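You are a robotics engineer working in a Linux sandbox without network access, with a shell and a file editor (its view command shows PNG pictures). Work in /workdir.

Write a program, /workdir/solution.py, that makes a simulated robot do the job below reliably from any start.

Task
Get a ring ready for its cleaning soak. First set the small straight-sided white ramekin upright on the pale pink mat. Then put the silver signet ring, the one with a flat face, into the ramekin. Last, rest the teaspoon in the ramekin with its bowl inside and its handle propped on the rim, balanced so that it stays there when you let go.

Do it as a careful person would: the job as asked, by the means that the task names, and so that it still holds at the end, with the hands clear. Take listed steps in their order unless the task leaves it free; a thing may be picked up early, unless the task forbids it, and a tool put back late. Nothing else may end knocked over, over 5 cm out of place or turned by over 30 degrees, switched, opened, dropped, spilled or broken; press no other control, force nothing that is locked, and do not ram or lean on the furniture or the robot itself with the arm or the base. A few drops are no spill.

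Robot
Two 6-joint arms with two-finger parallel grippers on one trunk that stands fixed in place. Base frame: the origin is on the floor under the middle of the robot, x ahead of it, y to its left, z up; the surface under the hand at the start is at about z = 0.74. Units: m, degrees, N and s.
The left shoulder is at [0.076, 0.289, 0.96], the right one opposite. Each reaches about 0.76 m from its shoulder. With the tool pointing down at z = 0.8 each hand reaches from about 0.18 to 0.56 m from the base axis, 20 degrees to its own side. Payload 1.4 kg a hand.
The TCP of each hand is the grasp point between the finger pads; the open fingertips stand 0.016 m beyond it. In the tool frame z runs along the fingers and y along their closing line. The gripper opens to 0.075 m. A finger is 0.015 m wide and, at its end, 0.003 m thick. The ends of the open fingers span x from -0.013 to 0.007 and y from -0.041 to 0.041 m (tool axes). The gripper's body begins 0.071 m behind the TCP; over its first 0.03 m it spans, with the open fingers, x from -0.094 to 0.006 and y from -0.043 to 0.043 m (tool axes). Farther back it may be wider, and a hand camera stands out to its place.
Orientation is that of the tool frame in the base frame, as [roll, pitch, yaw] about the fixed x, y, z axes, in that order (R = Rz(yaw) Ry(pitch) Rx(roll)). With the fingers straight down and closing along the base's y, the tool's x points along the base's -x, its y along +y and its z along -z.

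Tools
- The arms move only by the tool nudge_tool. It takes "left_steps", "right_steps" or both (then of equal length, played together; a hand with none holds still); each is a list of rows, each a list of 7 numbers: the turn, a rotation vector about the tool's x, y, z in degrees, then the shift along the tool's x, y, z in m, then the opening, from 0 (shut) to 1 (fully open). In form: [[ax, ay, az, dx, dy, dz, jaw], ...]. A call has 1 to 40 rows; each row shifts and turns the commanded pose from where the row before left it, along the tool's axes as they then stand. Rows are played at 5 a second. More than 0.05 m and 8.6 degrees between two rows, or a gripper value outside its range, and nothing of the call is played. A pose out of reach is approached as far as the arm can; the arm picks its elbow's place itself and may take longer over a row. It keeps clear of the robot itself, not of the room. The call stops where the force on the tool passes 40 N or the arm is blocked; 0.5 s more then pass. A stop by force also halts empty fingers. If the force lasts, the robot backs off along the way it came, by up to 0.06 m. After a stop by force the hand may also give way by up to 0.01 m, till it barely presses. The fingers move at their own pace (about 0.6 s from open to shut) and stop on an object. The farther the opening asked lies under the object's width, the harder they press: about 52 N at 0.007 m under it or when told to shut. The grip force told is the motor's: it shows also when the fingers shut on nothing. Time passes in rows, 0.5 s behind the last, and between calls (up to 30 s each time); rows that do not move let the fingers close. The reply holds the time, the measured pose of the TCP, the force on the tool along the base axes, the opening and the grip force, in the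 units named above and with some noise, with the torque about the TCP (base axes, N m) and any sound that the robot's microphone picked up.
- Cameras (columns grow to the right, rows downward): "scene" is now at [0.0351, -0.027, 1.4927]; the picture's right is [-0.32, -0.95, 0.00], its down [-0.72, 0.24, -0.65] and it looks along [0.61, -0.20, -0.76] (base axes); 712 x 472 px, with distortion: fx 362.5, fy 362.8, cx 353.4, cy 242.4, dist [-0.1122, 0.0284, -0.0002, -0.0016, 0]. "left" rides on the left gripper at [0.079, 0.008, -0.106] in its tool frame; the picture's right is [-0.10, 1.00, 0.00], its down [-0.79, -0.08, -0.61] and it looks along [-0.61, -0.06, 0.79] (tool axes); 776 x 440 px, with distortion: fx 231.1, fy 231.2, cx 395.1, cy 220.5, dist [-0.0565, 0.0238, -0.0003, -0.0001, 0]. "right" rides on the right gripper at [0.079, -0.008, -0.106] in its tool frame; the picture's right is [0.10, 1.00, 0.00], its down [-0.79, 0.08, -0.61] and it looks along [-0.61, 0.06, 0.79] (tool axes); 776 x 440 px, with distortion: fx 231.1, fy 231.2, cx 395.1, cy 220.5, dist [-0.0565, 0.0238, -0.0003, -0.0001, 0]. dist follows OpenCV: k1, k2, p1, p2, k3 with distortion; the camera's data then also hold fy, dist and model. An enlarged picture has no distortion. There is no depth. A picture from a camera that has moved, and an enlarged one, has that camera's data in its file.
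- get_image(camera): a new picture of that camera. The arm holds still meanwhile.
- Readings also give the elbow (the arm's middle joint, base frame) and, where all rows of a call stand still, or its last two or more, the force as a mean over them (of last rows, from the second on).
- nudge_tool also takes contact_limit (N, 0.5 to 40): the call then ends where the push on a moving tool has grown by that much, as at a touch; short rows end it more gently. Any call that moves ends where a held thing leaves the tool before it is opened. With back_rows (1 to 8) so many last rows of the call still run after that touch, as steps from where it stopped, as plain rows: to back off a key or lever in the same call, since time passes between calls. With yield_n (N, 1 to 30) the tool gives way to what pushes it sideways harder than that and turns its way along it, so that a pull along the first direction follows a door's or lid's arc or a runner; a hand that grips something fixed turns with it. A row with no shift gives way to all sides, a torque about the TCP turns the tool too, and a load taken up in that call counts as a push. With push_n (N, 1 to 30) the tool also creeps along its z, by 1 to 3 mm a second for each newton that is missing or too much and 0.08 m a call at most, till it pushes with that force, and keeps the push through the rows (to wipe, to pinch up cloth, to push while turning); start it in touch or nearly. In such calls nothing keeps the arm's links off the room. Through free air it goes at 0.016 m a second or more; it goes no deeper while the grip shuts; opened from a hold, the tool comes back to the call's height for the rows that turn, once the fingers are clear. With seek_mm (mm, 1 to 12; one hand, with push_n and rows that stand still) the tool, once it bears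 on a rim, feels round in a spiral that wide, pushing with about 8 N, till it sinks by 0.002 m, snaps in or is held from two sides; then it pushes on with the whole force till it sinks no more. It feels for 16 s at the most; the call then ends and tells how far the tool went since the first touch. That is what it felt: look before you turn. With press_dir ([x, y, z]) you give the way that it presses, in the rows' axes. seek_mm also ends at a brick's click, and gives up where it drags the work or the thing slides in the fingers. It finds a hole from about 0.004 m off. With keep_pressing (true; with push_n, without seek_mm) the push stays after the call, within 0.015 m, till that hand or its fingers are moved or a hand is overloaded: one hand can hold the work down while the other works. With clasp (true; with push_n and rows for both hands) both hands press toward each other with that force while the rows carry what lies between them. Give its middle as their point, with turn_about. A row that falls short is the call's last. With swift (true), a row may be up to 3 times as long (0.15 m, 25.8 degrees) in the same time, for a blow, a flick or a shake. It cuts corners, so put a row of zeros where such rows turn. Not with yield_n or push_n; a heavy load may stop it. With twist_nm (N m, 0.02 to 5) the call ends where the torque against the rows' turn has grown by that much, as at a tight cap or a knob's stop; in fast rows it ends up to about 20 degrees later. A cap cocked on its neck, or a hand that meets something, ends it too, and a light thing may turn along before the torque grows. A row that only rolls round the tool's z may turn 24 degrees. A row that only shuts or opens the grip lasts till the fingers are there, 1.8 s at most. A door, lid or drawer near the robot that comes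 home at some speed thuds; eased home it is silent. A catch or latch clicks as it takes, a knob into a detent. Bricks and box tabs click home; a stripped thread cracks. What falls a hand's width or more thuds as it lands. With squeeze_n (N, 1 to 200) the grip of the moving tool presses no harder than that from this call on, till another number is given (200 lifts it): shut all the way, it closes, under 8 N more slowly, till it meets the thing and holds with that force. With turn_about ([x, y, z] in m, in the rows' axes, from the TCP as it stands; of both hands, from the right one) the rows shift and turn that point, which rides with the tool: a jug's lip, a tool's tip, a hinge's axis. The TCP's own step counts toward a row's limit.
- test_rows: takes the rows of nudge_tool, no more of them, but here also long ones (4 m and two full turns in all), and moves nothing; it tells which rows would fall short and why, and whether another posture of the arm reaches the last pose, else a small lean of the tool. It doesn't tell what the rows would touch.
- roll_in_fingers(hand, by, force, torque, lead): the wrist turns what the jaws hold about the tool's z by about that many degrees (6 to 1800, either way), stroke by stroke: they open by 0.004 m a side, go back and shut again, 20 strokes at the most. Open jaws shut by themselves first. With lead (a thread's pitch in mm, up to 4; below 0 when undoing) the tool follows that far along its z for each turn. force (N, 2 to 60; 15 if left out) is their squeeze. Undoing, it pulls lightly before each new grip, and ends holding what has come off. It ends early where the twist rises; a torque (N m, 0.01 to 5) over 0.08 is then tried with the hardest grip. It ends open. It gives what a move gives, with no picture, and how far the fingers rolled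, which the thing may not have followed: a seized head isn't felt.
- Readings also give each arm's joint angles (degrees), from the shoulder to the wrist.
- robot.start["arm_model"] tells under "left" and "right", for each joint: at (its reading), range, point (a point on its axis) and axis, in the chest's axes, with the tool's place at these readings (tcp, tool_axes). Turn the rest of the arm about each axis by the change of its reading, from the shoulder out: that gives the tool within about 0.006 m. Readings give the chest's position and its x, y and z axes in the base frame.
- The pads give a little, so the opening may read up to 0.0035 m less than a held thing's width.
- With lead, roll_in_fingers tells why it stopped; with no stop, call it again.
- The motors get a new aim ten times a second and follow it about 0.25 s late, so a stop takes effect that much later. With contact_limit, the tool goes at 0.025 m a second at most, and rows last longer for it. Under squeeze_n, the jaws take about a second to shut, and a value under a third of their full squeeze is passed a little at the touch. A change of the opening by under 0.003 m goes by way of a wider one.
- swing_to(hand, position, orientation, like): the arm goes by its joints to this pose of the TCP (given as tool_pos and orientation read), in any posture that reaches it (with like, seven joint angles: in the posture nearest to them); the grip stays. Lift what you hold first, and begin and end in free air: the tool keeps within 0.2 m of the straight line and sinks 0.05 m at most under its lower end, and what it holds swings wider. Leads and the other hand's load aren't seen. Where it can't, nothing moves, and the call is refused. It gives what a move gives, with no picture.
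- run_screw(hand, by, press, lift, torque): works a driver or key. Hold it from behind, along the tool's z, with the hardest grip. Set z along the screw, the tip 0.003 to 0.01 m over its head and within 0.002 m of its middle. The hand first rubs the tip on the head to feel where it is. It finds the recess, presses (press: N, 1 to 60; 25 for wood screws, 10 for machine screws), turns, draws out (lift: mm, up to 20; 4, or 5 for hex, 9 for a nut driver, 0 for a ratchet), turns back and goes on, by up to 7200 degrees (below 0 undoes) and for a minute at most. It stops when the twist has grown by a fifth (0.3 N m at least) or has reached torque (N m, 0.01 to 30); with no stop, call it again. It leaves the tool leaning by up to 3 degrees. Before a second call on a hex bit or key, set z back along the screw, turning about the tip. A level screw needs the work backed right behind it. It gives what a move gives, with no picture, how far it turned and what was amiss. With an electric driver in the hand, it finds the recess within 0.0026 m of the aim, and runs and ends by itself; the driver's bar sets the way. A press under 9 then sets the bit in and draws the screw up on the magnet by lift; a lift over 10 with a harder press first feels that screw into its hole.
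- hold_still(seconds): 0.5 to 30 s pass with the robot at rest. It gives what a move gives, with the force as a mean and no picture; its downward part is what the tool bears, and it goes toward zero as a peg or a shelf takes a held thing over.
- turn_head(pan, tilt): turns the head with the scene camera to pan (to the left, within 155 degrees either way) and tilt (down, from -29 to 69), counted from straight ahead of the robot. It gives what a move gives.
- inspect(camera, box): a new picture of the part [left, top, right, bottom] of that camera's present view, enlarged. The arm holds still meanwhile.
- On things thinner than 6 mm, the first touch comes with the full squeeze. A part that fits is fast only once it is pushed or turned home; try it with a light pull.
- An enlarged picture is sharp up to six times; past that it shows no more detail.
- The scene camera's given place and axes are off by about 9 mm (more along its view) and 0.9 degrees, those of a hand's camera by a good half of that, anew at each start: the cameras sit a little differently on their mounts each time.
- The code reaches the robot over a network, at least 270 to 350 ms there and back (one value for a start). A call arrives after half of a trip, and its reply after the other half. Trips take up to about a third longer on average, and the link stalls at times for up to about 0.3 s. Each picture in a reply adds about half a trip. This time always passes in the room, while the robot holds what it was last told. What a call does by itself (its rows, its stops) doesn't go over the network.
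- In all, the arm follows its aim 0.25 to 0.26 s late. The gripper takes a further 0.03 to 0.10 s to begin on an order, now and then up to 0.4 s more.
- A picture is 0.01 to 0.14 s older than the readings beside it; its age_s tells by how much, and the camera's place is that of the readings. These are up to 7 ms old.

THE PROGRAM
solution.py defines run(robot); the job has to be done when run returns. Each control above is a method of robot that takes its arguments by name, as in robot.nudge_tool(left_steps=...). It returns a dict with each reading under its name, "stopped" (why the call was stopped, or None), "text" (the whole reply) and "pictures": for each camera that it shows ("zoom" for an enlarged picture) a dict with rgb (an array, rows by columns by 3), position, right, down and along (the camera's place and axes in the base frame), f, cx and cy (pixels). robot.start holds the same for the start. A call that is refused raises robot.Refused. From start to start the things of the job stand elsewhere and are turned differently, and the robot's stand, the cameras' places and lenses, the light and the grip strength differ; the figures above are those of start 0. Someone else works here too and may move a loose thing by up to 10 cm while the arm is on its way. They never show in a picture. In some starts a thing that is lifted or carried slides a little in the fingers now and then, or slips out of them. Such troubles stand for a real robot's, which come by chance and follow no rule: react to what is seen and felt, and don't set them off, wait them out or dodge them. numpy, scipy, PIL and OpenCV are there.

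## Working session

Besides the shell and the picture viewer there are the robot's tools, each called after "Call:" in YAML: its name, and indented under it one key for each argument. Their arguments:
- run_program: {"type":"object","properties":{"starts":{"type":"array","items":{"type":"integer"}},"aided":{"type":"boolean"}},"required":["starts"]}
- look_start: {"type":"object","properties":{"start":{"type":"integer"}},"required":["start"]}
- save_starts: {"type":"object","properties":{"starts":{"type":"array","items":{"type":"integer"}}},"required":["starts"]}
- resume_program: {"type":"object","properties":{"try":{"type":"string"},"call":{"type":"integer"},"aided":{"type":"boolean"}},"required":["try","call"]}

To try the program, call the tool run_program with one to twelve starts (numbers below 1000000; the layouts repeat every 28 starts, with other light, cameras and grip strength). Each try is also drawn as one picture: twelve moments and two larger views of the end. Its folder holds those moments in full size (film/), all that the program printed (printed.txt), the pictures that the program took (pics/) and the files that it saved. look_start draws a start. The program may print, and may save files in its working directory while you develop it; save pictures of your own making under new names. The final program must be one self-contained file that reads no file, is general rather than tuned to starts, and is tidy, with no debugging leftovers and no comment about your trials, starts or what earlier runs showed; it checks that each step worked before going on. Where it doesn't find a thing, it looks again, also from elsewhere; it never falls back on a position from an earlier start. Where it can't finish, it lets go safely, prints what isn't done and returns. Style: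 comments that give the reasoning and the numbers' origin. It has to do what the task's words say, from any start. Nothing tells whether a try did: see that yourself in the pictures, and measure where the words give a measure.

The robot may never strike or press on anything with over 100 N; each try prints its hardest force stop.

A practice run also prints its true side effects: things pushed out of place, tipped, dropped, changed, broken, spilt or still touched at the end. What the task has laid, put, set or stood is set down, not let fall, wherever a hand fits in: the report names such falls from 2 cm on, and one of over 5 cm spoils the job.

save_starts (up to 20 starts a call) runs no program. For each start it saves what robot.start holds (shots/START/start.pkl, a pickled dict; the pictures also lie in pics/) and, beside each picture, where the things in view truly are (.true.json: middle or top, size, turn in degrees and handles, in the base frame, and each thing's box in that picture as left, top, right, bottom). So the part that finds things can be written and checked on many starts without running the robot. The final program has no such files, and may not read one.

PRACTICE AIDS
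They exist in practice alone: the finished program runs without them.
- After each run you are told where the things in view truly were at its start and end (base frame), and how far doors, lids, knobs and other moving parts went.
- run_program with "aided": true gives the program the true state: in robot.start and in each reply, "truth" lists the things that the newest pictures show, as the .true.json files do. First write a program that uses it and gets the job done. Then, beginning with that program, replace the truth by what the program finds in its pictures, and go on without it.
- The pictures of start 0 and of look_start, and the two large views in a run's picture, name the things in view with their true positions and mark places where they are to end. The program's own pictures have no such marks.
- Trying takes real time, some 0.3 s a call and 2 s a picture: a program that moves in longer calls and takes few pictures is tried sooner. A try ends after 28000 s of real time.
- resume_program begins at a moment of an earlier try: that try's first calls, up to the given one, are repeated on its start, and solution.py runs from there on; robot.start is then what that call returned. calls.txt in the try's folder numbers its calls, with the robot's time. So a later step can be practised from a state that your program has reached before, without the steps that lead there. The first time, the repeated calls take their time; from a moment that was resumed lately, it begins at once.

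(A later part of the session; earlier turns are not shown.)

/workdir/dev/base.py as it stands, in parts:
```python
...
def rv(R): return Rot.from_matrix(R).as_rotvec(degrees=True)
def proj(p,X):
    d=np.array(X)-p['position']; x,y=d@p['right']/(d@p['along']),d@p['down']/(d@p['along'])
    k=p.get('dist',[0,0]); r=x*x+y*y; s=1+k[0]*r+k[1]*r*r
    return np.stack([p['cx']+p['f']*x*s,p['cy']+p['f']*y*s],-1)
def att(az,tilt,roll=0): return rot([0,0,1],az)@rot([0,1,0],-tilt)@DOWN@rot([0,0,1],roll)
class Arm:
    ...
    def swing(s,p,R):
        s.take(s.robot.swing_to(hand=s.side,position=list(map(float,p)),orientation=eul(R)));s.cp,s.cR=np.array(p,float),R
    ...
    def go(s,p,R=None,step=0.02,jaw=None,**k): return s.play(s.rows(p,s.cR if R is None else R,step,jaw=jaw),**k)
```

```bash
cd /workdir; head -39 runs/004_start3/printed.txt; python3 - <<'E'
import sys; sys.path.insert(0,'/workdir/dev')
from base import *
log=pickle.load(open('runs/004_start31/log.pkl','rb'))
st=pickle.load(open('shots/3/start.pkl','rb'))
for l in log[:37]: print((l[3]-l[5])*1000, rv(l[4]@l[6].T).round(1), l[2], l[1]-l[2])
E
```

```text
right [23.6756 26.5833 98.5408 44.9051 90.6389  3.6464] [23.8 26.4 97.7 45.4 90.6  3.8] [-0.     -0.0004  0.    ]
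0.25 [ 0.1256  0.4333  0.3908 -0.1449  0.2889  0.0964] [0.4 0.8 1.5]
0.25 [0.1756 0.3833 0.1408 0.0051 0.2389 0.2464] [-1.6 -0.8  1. ]
0.25 [ 0.3256  0.5333 -0.1092  0.2551  0.4889  0.3964] [-1.5 -2.3  0.7]
0.25 [ 0.2756  0.3833 -0.2592  0.1051  0.3389  0.5464] [-3.9 -2.5  0.8]
0.25 [ 0.5256  0.6333 -0.5092  0.3551  0.5889  0.7964] [-3.4 -2.5 -0.7]
0.25 [ 0.2756  0.5833 -0.3592  0.3051  0.2389  0.2464] [-2.1 -1.5 -0.2]
0.25 [ 0.3256  0.8333 -0.6092  0.5551  0.4889  0.2964] [-2.8 -2.2 -0.7]
0.25 [ 0.2756  0.3833 -0.0592 -0.0949  0.4389  0.3464] [-1.  -1.1  0.1]
0.25 [ 0.2256  0.4333 -0.3092  0.0551  0.1889  0.3964] [-3.7 -2.5 -0.7]
0.25 [ 0.3756  0.6833 -0.5592  0.3051  0.4389  0.5464] [-1.9 -0.9  0.2]
-0.25 [ 0.1256  0.4333 -0.3092  0.0551  0.1889  0.2964] [-1.6 -2.5  0. ]
-0.25 [-0.0244  0.1833 -0.0592 -0.0949 -0.0611  0.1464] [-1.3 -1.4  0. ]
-0.25 [-0.0744 -0.0667  0.0908  0.1551 -0.0111 -0.1036] [2.8 0.7 0.8]
-0.25 [-0.3244 -0.3167  0.2408 -0.0949 -0.2611 -0.2536] [2.5 1.7 0.5]
-0.25 [-0.2744 -0.5667  0.4908 -0.2449 -0.3111 -0.4036] [2.7 1.8 0.8]
-0.25 [-0.4244 -0.8167  0.8408 -0.4949 -0.5611 -0.5536] [0.5 1.2 0.2]
-0.25 [-0.1744 -0.8667  0.4908 -0.2449 -0.2111 -0.0036] [ 7.8  4.  -1.3]
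-0.25 [-0.3244 -1.1167  0.7408 -0.4949 -0.3611 -0.1536] [ 2.3  2.5 -0.6]
-0.25 [-0.3744 -0.8667  0.5908 -0.4449 -0.3111 -0.4036] [ 3.2  2.7 -0.7]
-0.25 [-0.3244 -1.0167  0.5408 -0.1949 -0.2611 -0.4536] [3.9 3.2 0.9]
-0.25 [-0.2744 -1.2667  0.7908 -0.4449 -0.5111 -0.4036] [ 2.4  2.2 -1.3]
-0.25 [-0.3244 -1.0167  0.9408 -0.5949 -0.3611 -0.1536] [ 3.8  3.7 -1. ]
-0.25 [-0.2744 -0.5667  0.2908 -0.3449 -0.3111 -0.3036] [3.1 1.3 0. ]
-0.25 [-0.3244 -0.8167  0.5408 -0.5949 -0.5611 -0.3536] [-3.3  0.4 -1.6]
2 [ 0.1756  0.9833 -0.6592  0.1051  0.0389  0.4464] [-4.3 -2.5  0. ]
0 [ 0.1756  0.9833 -0.6592  0.1051  0.0389  0.4464] [-4.5 -3.1  0.7]
-2 [-0.2244 -0.4167 -0.0592 -0.0949 -0.2611 -0.1536] [ 6.1  3.6 -0.4]
2 [ 0.2756  0.8833 -0.6592  0.4051 -0.0611  0.3464] [-4.2 -3.3  0. ]
-1 [-0.3244 -0.1167  0.2408  0.0051 -0.2611 -0.2536] [ 0.6  0.9 -0.7]
-1 [-0.2244 -1.0167  0.8408 -0.6949 -0.4611 -0.4536] [ 6.4  3.4 -0.6]
1.5 [ 0.3756  0.6833 -0.8592  0.6051  0.3389  0.1464] [-5.9 -3.3 -0.8]
-3 [-0.5244 -0.8167  0.2408 -0.2949 -0.5611 -0.6536] [ 2.4  2.6 -0.9]
3 [-0.0244  0.9833 -0.8592  0.5051  0.0389  0.1464] [-5.9 -3.3  0.4]
0.5 [ 0.0756  0.7833 -0.6592  0.3051  0.3389  0.3464] [-4.8 -2.  -0.2]
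0.5 [ 0.1756  0.5833 -0.2592  0.0051  0.3389  0.2464] [-3.4 -3.1  0.8]
-1.5 [-0.3244 -0.6167  0.1408  0.0051 -0.1611 -0.1536] [ 0.6  1.7 -1.7]
left [15.5492 59.356  48.5548 47.1056 90.2233  0.4767] [15.5 59.3 48.  48.  90.1  0.4] [ 0.0002  0.0001 -0.0003]
0.25 [ 0.2992  0.406   0.2048 -0.0444  0.3733  0.2267] [-2.9  0.1 -0.4]
[1.3 2.4 2.5] [ 0.3 -0.1 -0.4] [23.8 26.7 97.8 45.4 90.5  4.1] [-0.1557 -0.1024  0.7235 -0.4991  0.1377 -0.4843]
[1.5725 0.012  1.3991] [ 0.4 -0.3 -0.2] [23.8 26.7 98.2 45.  90.7  3.9] [ 0.0943  0.1476  0.0735  0.1509  0.1877 -0.0343]
[ 0.6387 -0.8697  2.0094] [ 0.5 -0.2 -0.1] [23.8 26.7 98.2 45.3 90.7  4. ] [ 0.3443  0.3976 -0.1765  0.1009  0.4377  0.1157]
[ 0.3085 -1.0495  2.718 ] [ 0.1 -0.5 -0. ] [24.3 26.7 98.2 45.4 91.4  4.2] [ 0.0943  0.6476 -0.4265  0.2509 -0.0123  0.1657]
[-0.4182 -1.7273  1.7249] [ 0.3 -0.2  0. ] [24.3 26.9 98.1 45.6 91.4  4.3] [ 0.3443  0.6976 -0.5765  0.3009  0.2377  0.3157]
[-0.4413 -1.5031  1.9302] [ 0.6 -0.4  0.2] [24.5 27.  98.1 45.6 91.4  4.4] [ 0.3943  0.8476 -0.8265  0.5509  0.4877  0.4657]
[-0.161  -1.0769  2.1338] [ 0.3 -0.4  0.3] [25.  27.3 97.6 46.  92.   4.7] [ 0.1443  0.7976 -0.5765  0.4009  0.1377  0.4157]
[ 0.0228 -1.7488  2.1357] [ 0.4 -0.3  0. ] [25.1 27.7 97.2 46.4 92.1  5. ] [ 0.2943  0.6476 -0.4265  0.2509  0.2877  0.3657]
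[-0.09   -1.7186  2.6359] [ 0.7 -0.4  0.1] [25.3 27.7 97.3 46.4 92.1  5.2] [ 0.3443  0.8976 -0.7765  0.5009  0.5377  0.4157]
[-0.5994 -1.3865  1.6344] [ 0.3 -0.4  0.2] [25.7 28.  97.1 46.6 92.7  5.5] [ 0.1943  0.8476 -0.8265  0.5509  0.1877  0.3657]
[ 0.3945 -2.1523  1.5313] [ 0.5 -0.2  0.3] [25.7 28.6 96.4 47.1 92.7  5.5] [ 0.4443  0.4976 -0.3765  0.3009  0.4377  0.6157]
[-0.0994 -1.0865  1.1344] [ 0.2 -0.1  0.2] [25.7 28.6 96.4 47.1 92.7  5.5] [ 0.1943  0.2476 -0.1265  0.0509  0.1877  0.3657]
[0.21   0.3814 0.5359] [ 0.1 -0.1  0.1] [25.7 28.5 96.5 46.9 92.6  5.5] [-0.0557  0.0976  0.0235  0.0009  0.0377  0.1157]
[0.1228 0.6512 0.0357] [-0.2  0.   0.1] [25.6 28.5 96.4 46.9 92.6  5.5] [-0.2057 -0.1524  0.3735 -0.2491 -0.2123 -0.1343]
[ 0.239   1.3231 -1.7662] [-0.3  0.  -0. ] [25.4 28.5 96.7 46.4 92.4  5.4] [-0.2557 -0.4024  0.3235  0.0009 -0.2623 -0.2843]
[-0.0413  1.7969 -2.1698] [-0.4  0.2 -0.2] [25.2 28.5 96.7 46.4 92.2  5.4] [-0.3057 -0.6524  0.5735 -0.2491 -0.3123 -0.5343]
[-0.0182  1.4727 -2.6751] [-0.7  0.4 -0.3] [25.  28.5 96.7 46.4 92.2  5.2] [-0.3557 -0.9024  0.8235 -0.4991 -0.5623 -0.5843]
[-0.5915  1.4505 -3.182 ] [-0.5  0.6  0.1] [24.7 28.3 97.1 46.1 91.6  4.6] [-0.3057 -0.9524  0.6735 -0.4491 -0.2123 -0.2343]
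[-0.8613  0.5303 -3.6906] [-0.3  0.6 -0. ] [24.3 27.9 97.7 45.6 91.2  4.3] [-0.1557 -0.8024  0.3235 -0.1991 -0.0623 -0.1843]
[-1.1275  0.812  -4.6009] [-0.7  0.8 -0.1] [24.2 27.9 97.7 45.6 91.2  4.1] [-0.3057 -1.0524  0.5735 -0.4491 -0.3123 -0.2343]
[ 0.0098  0.4956 -3.9128] [-0.5  0.6 -0.1] [23.8 27.6 97.9 45.3 90.9  3.9] [-0.1557 -1.0024  0.6235 -0.3991 -0.2623 -0.2843]
[-0.5491  0.4812 -3.3264] [-0.5  0.5 -0.2] [23.6 27.1 98.4 44.9 90.7  3.6] [-0.2057 -0.7524  0.3735 -0.2491 -0.3123 -0.2343]
[-0.9045  0.7687 -3.9417] [-0.3  0.4 -0.2] [23.4 26.7 99.  44.3 90.3  3.5] [-0.2557 -0.6024  0.0235  0.1009 -0.1623 -0.3843]
[-0.6561  0.5581 -3.9586] [-0.7  0.5 -0.2] [23.2 26.7 98.9 44.4 90.3  3.3] [-0.3057 -0.8524  0.3735 -0.2491 -0.4123 -0.4343]
[-1.204   0.7493 -3.6771] [-0.4  0.4 -0.4] [22.9 26.3 99.4 44.  90.   3.2] [-0.2557 -0.7024  0.1235 -0.0991 -0.3623 -0.5843]
[ 1.6818 -1.3273  3.3249] [ 0.4 -0.6  0. ] [24.3 26.9 97.8 45.6 91.5  4.3] [ 0.3443  0.6976 -0.2765  0.3009  0.1377  0.3157]
[ 1.6818 -1.2273  3.3249] [ 0.4 -0.6  0. ] [24.3 26.9 97.8 45.6 91.4  4.3] [ 0.3443  0.6976 -0.2765  0.3009  0.2377  0.3157]
[-0.004   1.3493 -3.5771] [-0.5  0.7  0. ] [22.9 26.8 98.6 44.5 89.9  2.8] [-0.2557 -1.2024  0.9235 -0.5991 -0.2623 -0.1843]
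[-0.0182 -1.3273  2.3249] [ 0.2 -0.3  0. ] [24.4 27.  97.8 45.8 91.5  4.4] [ 0.2443  0.5976 -0.2765  0.1009  0.1377  0.2157]
[ 0.3098  1.1956 -0.0128] [-0.2  0.1 -0. ] [23.9 27.  98.  45.3 90.8  3.9] [-0.2557 -0.4024  0.5235 -0.3991 -0.1623 -0.2843]
[-0.504   0.3493 -3.2771] [-0.5  0.6  0. ] [22.8 26.4 99.  44.3 89.9  2.7] [-0.1557 -0.8024  0.5235 -0.3991 -0.2623 -0.0843]
[-0.6613 -2.1697  1.6094] [ 0.3 -0.1 -0.2] [23.8 26.5 98.5 45.3 90.9  4. ] [ 0.3443  0.5976 -0.4765  0.1009  0.2377  0.1157]
[-0.6114  0.5358 -4.2228] [-0.6  0.8 -0.2] [ 21.4  25.1 100.5  42.8  88.5   1.5] [-0.2557 -1.0024  0.5235 -0.3991 -0.3623 -0.3843]
[-0.0613 -1.2697  2.4094] [ 0.6 -0.5  0.2] [23.9 26.3 98.7 44.9 90.8  3.8] [ 0.2443  0.7976 -0.6765  0.5009  0.3377  0.3157]
[-0.9182 -1.5273  1.0249] [ 0.5 -0.3  0.2] [24.3 26.9 98.3 45.4 91.2  4.2] [ 0.3443  0.6976 -0.7765  0.5009  0.4377  0.4157]
[-0.861  -1.0769  1.6338] [ 0.4 -0.5  0.1] [25.  27.2 97.9 45.8 91.9  4.8] [ 0.1443  0.8976 -0.8765  0.6009  0.2377  0.3157]
[-0.3902  1.4956 -1.1128] [-0.3  0.4  0.1] [24.  27.2 97.9 45.4 90.8  3.8] [-0.3557 -0.6024  0.6235 -0.4991 -0.1623 -0.1843]
```

```bash
cd /workdir; cat > solution.py <<'E'
import sys; sys.path.insert(0,'/workdir/dev')
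from base import *
def run(robot):
    T={t['name']:t for t in robot.start['truth']}
    L,R=Arm(robot,'left'),Arm(robot,'right')
    L.swing([0.17,0.36,0.98],att(25,0))
    R.swing([0.15,-0.25,0.96],att(28,0))
    robot.turn_head(pan=0,tilt=62)
    p=robot.get_image(camera='scene')['pictures']['scene']
    D={'scene':[p],'hand':[],'start':robot.start}
    for X in ([0.55,0.17],[0.33,0.17],[0.55,-0.17],[0.33,-0.17]):
        u,v=proj(p,X+[0.74]); h=p['f']*0.17
        D['scene'].append(robot.inspect(camera='scene',box=[int(u-h*1.5),int(v-h),int(u+h*1.5),int(v+h)])['pictures']['zoom'])
    for A,poses in ((R,[([0.33,-0.12,0.95],30,0,0),([0.40,-0.15,0.88],20,0,0),([0.40,-0.15,0.82],20,0,0),([0.40,-0.15,0.82],20,25,0),([0.40,-0.15,0.82],20,0,60),([0.40,-0.15,0.82],20,0,-60),([0.40,-0.15,0.82],20,0,0),
                        ([0.38,0.0,0.84],40,0,0),([0.38,0.0,0.82],40,15,0),([0.40,0.12,0.84],50,20,0),([0.40,0.12,0.81],50,20,0),([0.36,0.05,0.92],50,10,0),([0.33,-0.12,0.95],30,0,0)]),
                    (L,[([0.33,0.15,0.95],-30,0,0),([0.42,0.15,0.88],-20,0,0),([0.42,0.15,0.82],-20,0,0),([0.42,0.15,0.82],-20,0,60),([0.42,0.15,0.82],-20,0,-60),([0.42,0.15,0.82],-20,0,0),
                        ([0.55,0.13,0.86],-20,20,0),([0.58,0.13,0.82],-20,20,0),([0.58,0.13,0.82],-20,15,70),([0.58,0.13,0.82],-20,15,-70),([0.62,0.13,0.80],-20,30,0),([0.42,-0.05,0.84],-45,15,0),([0.33,0.15,0.95],-30,0,0)])):
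        for pos,az,tilt,roll in poses:
            A.go(pos,att(az,tilt,roll),step=0.03)
            r=robot.get_image(camera=A.side)
            D['hand'].append((A.side,A.p,A.R,A.q,r['pictures'][A.side]))
            print(A.side,pos,A.p,A.q)
        if A is R: R.swing([0.15,-0.25,0.96],att(28,0))
    pickle.dump(D,open('D.pkl','wb'))
E
```

```text
(no output)
```

Call:
run_program:
  starts: [3,31,59]
  aided: true

```text
start 3: the program ran to its end; ended at 88 s after 61 calls; force stops 0; side effects: none; picture: runs/005_start3/film.png
truly, at the start (base frame, m): bead dish middle [0.343, 0.054, 0.763], turned -61.0 degrees; pink bead mat middle [0.388, -0.248, 0.742], turned 89.0 degrees; silver signet ring middle [0.385, 0.119, 0.748], turned -108.0 degrees; bead spoon middle [0.591, 0.106, 0.747], turned -15.0 degrees; long ruler middle [0.32, 0.118, 0.745], turned 95.0 degrees; blue bead mat middle [0.358, 0.118, 0.742], turned 89.0 degrees; spring bead stopper middle [0.417, 0.2, 0.749], turned 90.0 degrees; short ruler middle [0.3, -0.235, 0.745], turned 88.0 degrees; spring bead stopper middle [0.417, 0.26, 0.749], turned 90.0 degrees; silver loop earring middle [0.403, -0.406, 1.122], turned 90.0 degrees; silver disc earring middle [0.369, -0.459, 1.134], turned 90.0 degrees; purple bracelet middle [0.63, 0.345, 0.852], turned 90.0 degrees; far bead box lid middle [0.679, -0.06, 0.778], turned to -0.0 degrees (shut 0.0, open 115.0); wire script pendant middle [0.366, -0.481, 1.108], turned 90.0 degrees; far bead box middle [0.679, -0.059, 0.758], turned 90.0 degrees; bracelet arm middle [0.63, 0.32, 0.81], turned 90.0 degrees
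truly, at the end (base frame, m): bead dish middle [0.343, 0.054, 0.763], turned -61.0 degrees; pink bead mat middle [0.388, -0.248, 0.742], turned 89.0 degrees; silver signet ring middle [0.385, 0.119, 0.748], turned -108.0 degrees; bead spoon middle [0.591, 0.106, 0.747], turned -15.0 degrees; long ruler middle [0.32, 0.118, 0.745], turned 95.0 degrees; blue bead mat middle [0.358, 0.118, 0.742], turned 89.0 degrees; spring bead stopper middle [0.417, 0.2, 0.749], turned 90.0 degrees; spring bead stopper middle [0.417, 0.26, 0.749], turned 90.0 degrees; short ruler middle [0.3, -0.235, 0.745], turned 88.0 degrees; silver loop earring middle [0.403, -0.406, 1.122], turned 90.0 degrees; silver disc earring middle [0.369, -0.459, 1.134], turned 90.0 degrees; wire script pendant middle [0.366, -0.481, 1.108], turned 90.0 degrees; beaded tassel earring middle [0.342, -0.511, 0.832], turned 90.0 degrees; branch earring stand middle [0.332, -0.486, 0.966], turned 90.0 degrees; purple bracelet middle [0.63, 0.345, 0.852], turned 90.0 degrees; bracelet arm middle [0.63, 0.32, 0.81], turned 90.0 degrees
truly, parts that move: far bead box lid turns from 0 (shut) to 115 (open) degrees: -0 at the start, -0 to -0 on the way, -0 at the end; rear top drawer slides from 0 (shut) to 305 (open) mm: 0 at the start, 0 to 0 on the way, 0 at the end; near bead box lid turns from 0 (shut) to 115 (open) degrees: -0 at the start, -0 to -0 on the way, -0 at the end
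right [0.33, -0.12, 0.95] [ 0.3288 -0.1218  0.9496] [33.1 20.7 86.9 72.1 90.   3.3]
right [0.4, -0.15, 0.88] [ 0.3978 -0.1491  0.8795] [23.7 34.3 82.7 63.  90.   3.4]
right [0.4, -0.15, 0.82] [ 0.4029 -0.1484  0.8247] [23.5 38.5 88.8 51.9 90.1  3.5]
right [0.4, -0.15, 0.82] [ 0.4009 -0.1509  0.8165] [ 23.8  20.6 120.6  14.5  91.3   3.5]
right [0.4, -0.15, 0.82] [ 0.3994 -0.1497  0.8219] [18.2 34.  97.1 48.5 90.2 57.8]
right [0.4, -0.15, 0.82] [ 0.4002 -0.152   0.8152] [ 28.8  36.5  94.9  49.4  90.  -50.6]
right [0.4, -0.15, 0.82] [ 0.3975 -0.1495  0.8219] [23.6 38.2 90.2 51.3 89.9  2.9]
right [0.38, 0.0, 0.84] [ 0.3788 -0.0015  0.8409] [42.8 52.9 59.6 67.3 89.9  3.2]
right [0.38, 0.0, 0.82] [ 0.3804 -0.0017  0.8152] [42.9 40.2 87.5 37.9 90.7  3.1]
right [0.4, 0.12, 0.84] [0.4024 0.1165 0.8434] [50.6 58.6 48.2 53.  90.4  1.2]
right [0.4, 0.12, 0.81] [0.4015 0.1213 0.8173] [51.  59.5 52.6 46.8 90.4  1.2]
right [0.36, 0.05, 0.92] [0.3586 0.0483 0.9106] [49.5 47.5 52.6 71.3 90.  -0.5]
right [0.33, -0.12, 0.95] [ 0.3289 -0.1187  0.9472] [33.6 21.3 86.6 72.  90.1  3.1]
left [0.33, 0.15, 0.95] [0.3287 0.1528 0.9488] [28.7 17.4 91.6 71.  89.8 -0.8]
left [0.42, 0.15, 0.88] [0.4194 0.1501 0.8842] [22.4 38.6 74.6 66.8 89.9  1.8]
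left [0.42, 0.15, 0.82] [0.4226 0.1479 0.826 ] [22.5 42.4 81.8 55.1 89.9  2.1]
left [0.42, 0.15, 0.82] [0.42   0.1521 0.8163] [ 27.4  39.7  89.1  51.9  90.  -51.9]
left [0.42, 0.15, 0.82] [0.4197 0.1481 0.8168] [17.5 39.4 89.6 51.8 90.  56.9]
left [0.42, 0.15, 0.82] [0.4199 0.1518 0.822 ] [22.1 42.3 83.1 54.4 90.   2.5]
left [0.55, 0.13, 0.86] [0.5487 0.1286 0.8636] [19.3 50.5 58.7 50.2 89.8 -0.5]
left [0.58, 0.13, 0.82] [0.5794 0.1288 0.824 ] [18.3 61.8 46.6 51.1 89.8 -1.4]
left [0.58, 0.13, 0.82] [0.5792 0.1324 0.8131] [ 22.3  61.3  51.   53.5  90.4 -67.3]
left [0.58, 0.13, 0.82] [0.5777 0.1293 0.8127] [13.6 62.3 49.  54.4 88.5 63.3]
left [0.62, 0.13, 0.8] [0.6193 0.1336 0.7953] [16.4 63.6 51.8 35.1 88.8 -2.7]
left [0.42, -0.05, 0.84] [ 0.4228 -0.0509  0.8449] [44.1 53.2 57.4 53.7 89.8 -1.1]
left [0.33, 0.15, 0.95] [0.3303 0.1477 0.9476] [29.5 18.8 90.  71.7 90.  -0.5]

start 31: the program ran to its end; ended at 90 s after 61 calls; force stops 0; side effects: none; picture: runs/005_start31/film.png
truly, at the start (base frame, m): bead dish middle [0.343, 0.054, 0.763], turned -61.0 degrees; pink bead mat middle [0.388, -0.248, 0.742], turned 89.0 degrees; silver signet ring middle [0.385, 0.119, 0.748], turned -108.0 degrees; bead spoon middle [0.591, 0.106, 0.747], turned -15.0 degrees; long ruler middle [0.32, 0.118, 0.745], turned 95.0 degrees; blue bead mat middle [0.358, 0.118, 0.742], turned 89.0 degrees; spring bead stopper middle [0.417, 0.2, 0.749], turned 90.0 degrees; spring bead stopper middle [0.417, 0.26, 0.749], turned 90.0 degrees; short ruler middle [0.3, -0.235, 0.745], turned 88.0 degrees; silver loop earring middle [0.403, -0.406, 1.122], turned 90.0 degrees; purple bracelet middle [0.63, 0.345, 0.852], turned 90.0 degrees; silver disc earring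 middle [0.369, -0.459, 1.134], turned 90.0 degrees; bracelet arm middle [0.63, 0.32, 0.81], turned 90.0 degrees; wire script pendant middle [0.366, -0.481, 1.108], turned 90.0 degrees
truly, at the end (base frame, m): bead dish middle [0.343, 0.054, 0.763], turned -61.0 degrees; pink bead mat middle [0.388, -0.248, 0.742], turned 89.0 degrees; silver signet ring middle [0.385, 0.119, 0.748], turned -108.0 degrees; bead spoon middle [0.591, 0.106, 0.747], turned -15.0 degrees; long ruler middle [0.32, 0.118, 0.745], turned 95.0 degrees; blue bead mat middle [0.358, 0.118, 0.742], turned 89.0 degrees; spring bead stopper middle [0.417, 0.2, 0.749], turned 90.0 degrees; spring bead stopper middle [0.417, 0.26, 0.749], turned 90.0 degrees; short ruler middle [0.3, -0.235, 0.745], turned 88.0 degrees; silver loop earring middle [0.403, -0.406, 1.122], turned 90.0 degrees; silver disc earring middle [0.369, -0.459, 1.134], turned 90.0 degrees; wire script pendant middle [0.366, -0.481, 1.108], turned 90.0 degrees; beaded tassel earring middle [0.342, -0.511, 0.832], turned 90.0 degrees; branch earring stand middle [0.332, -0.486, 0.966], turned 90.0 degrees; purple bracelet middle [0.63, 0.345, 0.852], turned 90.0 degrees; bracelet arm middle [0.63, 0.32, 0.81], turned 90.0 degrees
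truly, parts that move: rear top drawer slides from 0 (shut) to 305 (open) mm: 0 at the start, 0 to 0 on the way, 0 at the end; far bead box lid turns from 0 (shut) to 115 (open) degrees: -0 at the start, -0 to -0 on the way, -0 at the end; near bead box lid turns from 0 (shut) to 115 (open) degrees: -0 at the start, -0 to -0 on the way, -0 at the end
right [0.33, -0.12, 0.95] [ 0.3295 -0.1215  0.9505] [33.1 21.  86.3 72.5 90.1  3.5]
right [0.4, -0.15, 0.88] [ 0.3967 -0.1488  0.8821] [23.8 34.  82.7 63.4 90.   3.4]
right [0.4, -0.15, 0.82] [ 0.4022 -0.1474  0.8255] [23.6 38.5 88.7 52.1 90.   3.5]
right [0.4, -0.15, 0.82] [ 0.4003 -0.15    0.8168] [ 24.   20.5 120.8  14.3  91.6   3.8]
right [0.4, -0.15, 0.82] [ 0.3987 -0.1494  0.8214] [18.3 33.9 97.4 48.3 90.3 57.7]
right [0.4, -0.15, 0.82] [ 0.3996 -0.1515  0.8146] [ 28.8  36.3  95.3  49.   89.9 -50.7]
right [0.4, -0.15, 0.82] [ 0.399  -0.1501  0.8213] [23.4 38.7 89.6 51.7 89.8  3. ]
right [0.38, 0.0, 0.84] [ 0.3793 -0.0013  0.8429] [42.7 52.9 59.1 67.8 89.8  3.2]
right [0.38, 0.0, 0.82] [ 0.3801 -0.0009  0.816 ] [42.9 40.3 87.2 38.3 90.5  3.2]
right [0.4, 0.12, 0.84] [0.402  0.1198 0.8456] [50.8 58.7 47.6 53.  90.3  1.2]
right [0.4, 0.12, 0.81] [0.4017 0.1207 0.8173] [50.9 59.8 52.  47.4 90.3  1.3]
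right [0.36, 0.05, 0.92] [0.3571 0.0504 0.909 ] [49.8 47.7 52.6 71.2 90.2 -0.1]
right [0.33, -0.12, 0.95] [ 0.3306 -0.1185  0.9453] [33.5 22.  86.2 72.  90.1  3.3]
left [0.33, 0.15, 0.95] [0.3282 0.1504 0.9499] [29.1 17.6 91.  71.4 89.9 -0.3]
left [0.42, 0.15, 0.88] [0.4174 0.1497 0.8818] [22.6 38.1 76.1 65.7 90.   2.2]
left [0.42, 0.15, 0.82] [0.422  0.1475 0.8257] [22.6 42.1 82.3 54.7 90.   2.2]
left [0.42, 0.15, 0.82] [0.4201 0.152  0.8156] [ 27.4  40.1  88.7  52.2  89.9 -52.1]
left [0.42, 0.15, 0.82] [0.4195 0.1494 0.8162] [17.3 39.3 89.9 51.5 90.  56.8]
left [0.42, 0.15, 0.82] [0.4205 0.1518 0.8228] [22.1 42.3 82.9 54.6 89.9  2.5]
left [0.55, 0.13, 0.86] [0.5485 0.1284 0.8643] [19.4 50.8 58.  51.  89.9 -0.4]
left [0.58, 0.13, 0.82] [0.5793 0.1279 0.8265] [18.3 61.9 45.7 51.9 89.6 -1.3]
left [0.58, 0.13, 0.82] [0.5777 0.1324 0.8122] [ 22.3  60.7  52.3  52.6  90.3 -67.2]
left [0.58, 0.13, 0.82] [0.5772 0.1298 0.8127] [13.6 62.  49.7 54.  88.4 63.3]
left [0.62, 0.13, 0.8] [0.6218 0.1325 0.8004] [16.4 63.5 51.  35.5 88.5 -2.7]
left [0.42, -0.05, 0.84] [ 0.4192 -0.0485  0.8404] [44.1 52.8 59.1 52.9 89.7 -1.2]
left [0.33, 0.15, 0.95] [0.3319 0.1478 0.9479] [29.4 18.7 90.  71.4 90.  -0.6]

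start 59: the program ran to its end; ended at 86 s after 61 calls; force stops 0; side effects: none; picture: runs/005_start59/film.png
truly, at the start (base frame, m): bead dish middle [0.343, 0.054, 0.763], turned -61.0 degrees; pink bead mat middle [0.388, -0.248, 0.742], turned 88.0 degrees; silver signet ring middle [0.385, 0.119, 0.748], turned -108.0 degrees; bead spoon middle [0.591, 0.106, 0.747], turned -15.0 degrees; long ruler middle [0.32, 0.118, 0.745], turned 95.0 degrees; blue bead mat middle [0.358, 0.118, 0.742], turned 89.0 degrees; spring bead stopper middle [0.417, 0.2, 0.749], turned 90.0 degrees; short ruler middle [0.3, -0.236, 0.745], turned 88.0 degrees; spring bead stopper middle [0.417, 0.26, 0.749], turned 90.0 degrees; silver loop earring middle [0.403, -0.407, 1.122], turned 90.0 degrees; purple bracelet middle [0.63, 0.345, 0.852], turned 90.0 degrees; far bead box lid middle [0.679, -0.06, 0.778], turned to -0.0 degrees (shut 0.0, open 115.0); silver disc earring middle [0.369, -0.459, 1.134], turned 90.0 degrees; far bead box middle [0.679, -0.059, 0.758], turned 90.0 degrees; wire script pendant middle [0.366, -0.481, 1.108], turned 90.0 degrees; bracelet arm middle [0.63, 0.32, 0.81], turned 90.0 degrees
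truly, at the end (base frame, m): bead dish middle [0.343, 0.054, 0.763], turned -61.0 degrees; pink bead mat middle [0.388, -0.248, 0.742], turned 88.0 degrees; silver signet ring middle [0.385, 0.119, 0.748], turned -108.0 degrees; bead spoon middle [0.591, 0.106, 0.747], turned -15.0 degrees; long ruler middle [0.32, 0.118, 0.745], turned 95.0 degrees; blue bead mat middle [0.358, 0.118, 0.742], turned 89.0 degrees; spring bead stopper middle [0.417, 0.2, 0.749], turned 90.0 degrees; spring bead stopper middle [0.417, 0.26, 0.749], turned 90.0 degrees; short ruler middle [0.3, -0.236, 0.745], turned 88.0 degrees; silver loop earring middle [0.403, -0.407, 1.122], turned 90.0 degrees; silver disc earring middle [0.369, -0.459, 1.134], turned 90.0 degrees; wire script pendant middle [0.366, -0.481, 1.108], turned 90.0 degrees; beaded tassel earring middle [0.341, -0.511, 0.832], turned 90.0 degrees; branch earring stand middle [0.332, -0.487, 0.966], turned 90.0 degrees; purple bracelet middle [0.63, 0.345, 0.852], turned 90.0 degrees; bracelet arm middle [0.63, 0.32, 0.81], turned 90.0 degrees
truly, parts that move: far bead box lid turns from 0 (shut) to 115 (open) degrees: -0 at the start, -0 to -0 on the way, -0 at the end; rear top drawer slides from 0 (shut) to 305 (open) mm: 0 at the start, 0 to 0 on the way, 0 at the end; near bead box lid turns from 0 (shut) to 115 (open) degrees: -0 at the start, -0 to -0 on the way, -0 at the end
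right [0.33, -0.12, 0.95] [ 0.3292 -0.1222  0.95  ] [32.9 21.  86.5 72.5 89.9  3.3]
right [0.4, -0.15, 0.88] [ 0.3965 -0.1507  0.8808] [23.5 34.  83.  63.2 90.   3.2]
right [0.4, -0.15, 0.82] [ 0.4026 -0.1475  0.825 ] [23.6 38.6 88.6 52.1 90.   3.3]
right [0.4, -0.15, 0.82] [ 0.4003 -0.1506  0.8176] [ 23.9  20.4 120.7  14.5  91.4   3.7]
right [0.4, -0.15, 0.82] [ 0.399  -0.1492  0.8219] [18.3 34.1 97.1 48.6 90.3 57.8]
right [0.4, -0.15, 0.82] [ 0.3992 -0.1524  0.8158] [ 28.7  36.3  95.1  49.4  89.9 -50.6]
right [0.4, -0.15, 0.82] [ 0.4005 -0.1484  0.8218] [23.6 38.7 89.4 51.5 89.8  2.8]
right [0.38, 0.0, 0.84] [ 0.3805 -0.0006  0.8425] [42.7 53.4 58.2 68.3 89.9  2.9]
right [0.38, 0.0, 0.82] [ 0.3806 -0.0004  0.8159] [42.9 40.4 87.1 38.2 90.5  3.1]
right [0.4, 0.12, 0.84] [0.4008 0.1196 0.8448] [51.  58.7 47.7 53.  90.6  1.4]
right [0.4, 0.12, 0.81] [0.4018 0.1215 0.818 ] [51.  59.9 51.7 47.6 90.5  1.4]
right [0.36, 0.05, 0.92] [0.3578 0.0499 0.9102] [49.7 47.  53.4 70.5 90.2 -0.3]
right [0.33, -0.12, 0.95] [ 0.3325 -0.118   0.9462] [33.5 22.3 85.5 72.2 90.3  3.1]
left [0.33, 0.15, 0.95] [0.3302 0.1509 0.9508] [28.9 17.7 90.7 71.4 89.9 -0.5]
left [0.42, 0.15, 0.88] [0.4171 0.1494 0.8835] [22.6 38.2 75.5 66.3 90.   2.1]
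left [0.42, 0.15, 0.82] [0.4221 0.1472 0.8263] [22.6 42.2 82.  55.  90.   2.1]
left [0.42, 0.15, 0.82] [0.4199 0.1516 0.8158] [ 27.5  39.8  89.1  51.6  90.  -51.8]
left [0.42, 0.15, 0.82] [0.419  0.1496 0.8159] [17.3 39.3 90.  51.4 89.9 56.8]
left [0.42, 0.15, 0.82] [0.421  0.1514 0.8222] [22.1 42.3 82.9 54.3 90.   2.5]
left [0.55, 0.13, 0.86] [0.5489 0.1284 0.8634] [19.4 51.3 57.2 51.5 90.1 -0.4]
left [0.58, 0.13, 0.82] [0.5808 0.1285 0.8255] [18.3 62.4 45.1 52.1 89.9 -1.3]
left [0.58, 0.13, 0.82] [0.5795 0.1316 0.813 ] [ 22.4  61.2  51.1  53.1  90.4 -67.2]
left [0.58, 0.13, 0.82] [0.5778 0.1289 0.8129] [13.7 62.4 48.8 54.6 88.6 63.3]
left [0.62, 0.13, 0.8] [0.6205 0.1328 0.7988] [16.4 63.4 51.4 35.4 88.5 -2.8]
left [0.42, -0.05, 0.84] [ 0.4208 -0.0499  0.8443] [44.1 52.9 58.1 53.5 89.8 -1.1]
left [0.33, 0.15, 0.95] [0.3316 0.1465 0.9482] [29.6 18.6 90.1 71.1 90.1 -0.2]
```

```bash
cd /workdir; cat > dev/mont.py <<'E'
import cv2,numpy as np
def mont(ims,name,cols=3,w=512,labels=None):
    h=int(w*ims[0].shape[0]/ims[0].shape[1]); out=[]
    for k,i in enumerate(ims):
        if i.ndim==2: i=np.dstack([i]*3)
        s=min(w/i.shape[1],h/i.shape[0]); j=cv2.resize(np.ascontiguousarray(i),None,fx=s,fy=s,interpolation=cv2.INTER_AREA)[:h,:w]
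        c=np.zeros((h,w,3),np.uint8); c[:j.shape[0],:j.shape[1]]=j
        if labels: cv2.putText(c,str(labels[k]),(3,14),0,0.5,(255,0,0),1,cv2.LINE_AA)
        out.append(c)
    while len(out)%cols: out.append(out[0]*0)
    cv2.imwrite('/workdir/v/'+name+'.jpg',np.vstack([np.hstack(out[i:i+cols]) for i in range(0,len(out),cols)])[...,::-1],[1,90])
E
python3 - <<'E'
import sys; sys.path.insert(0,'/workdir/dev')
from base import *; from mont import *
D=pickle.load(open('runs/005_start31/D.pkl','rb'))
mont([p['rgb'] for p in D['scene']]+[D['hand'][i][4]['rgb'] for i in (0,2,3,4,10,20,23)],'a')
E
```

```text
(no output)
```

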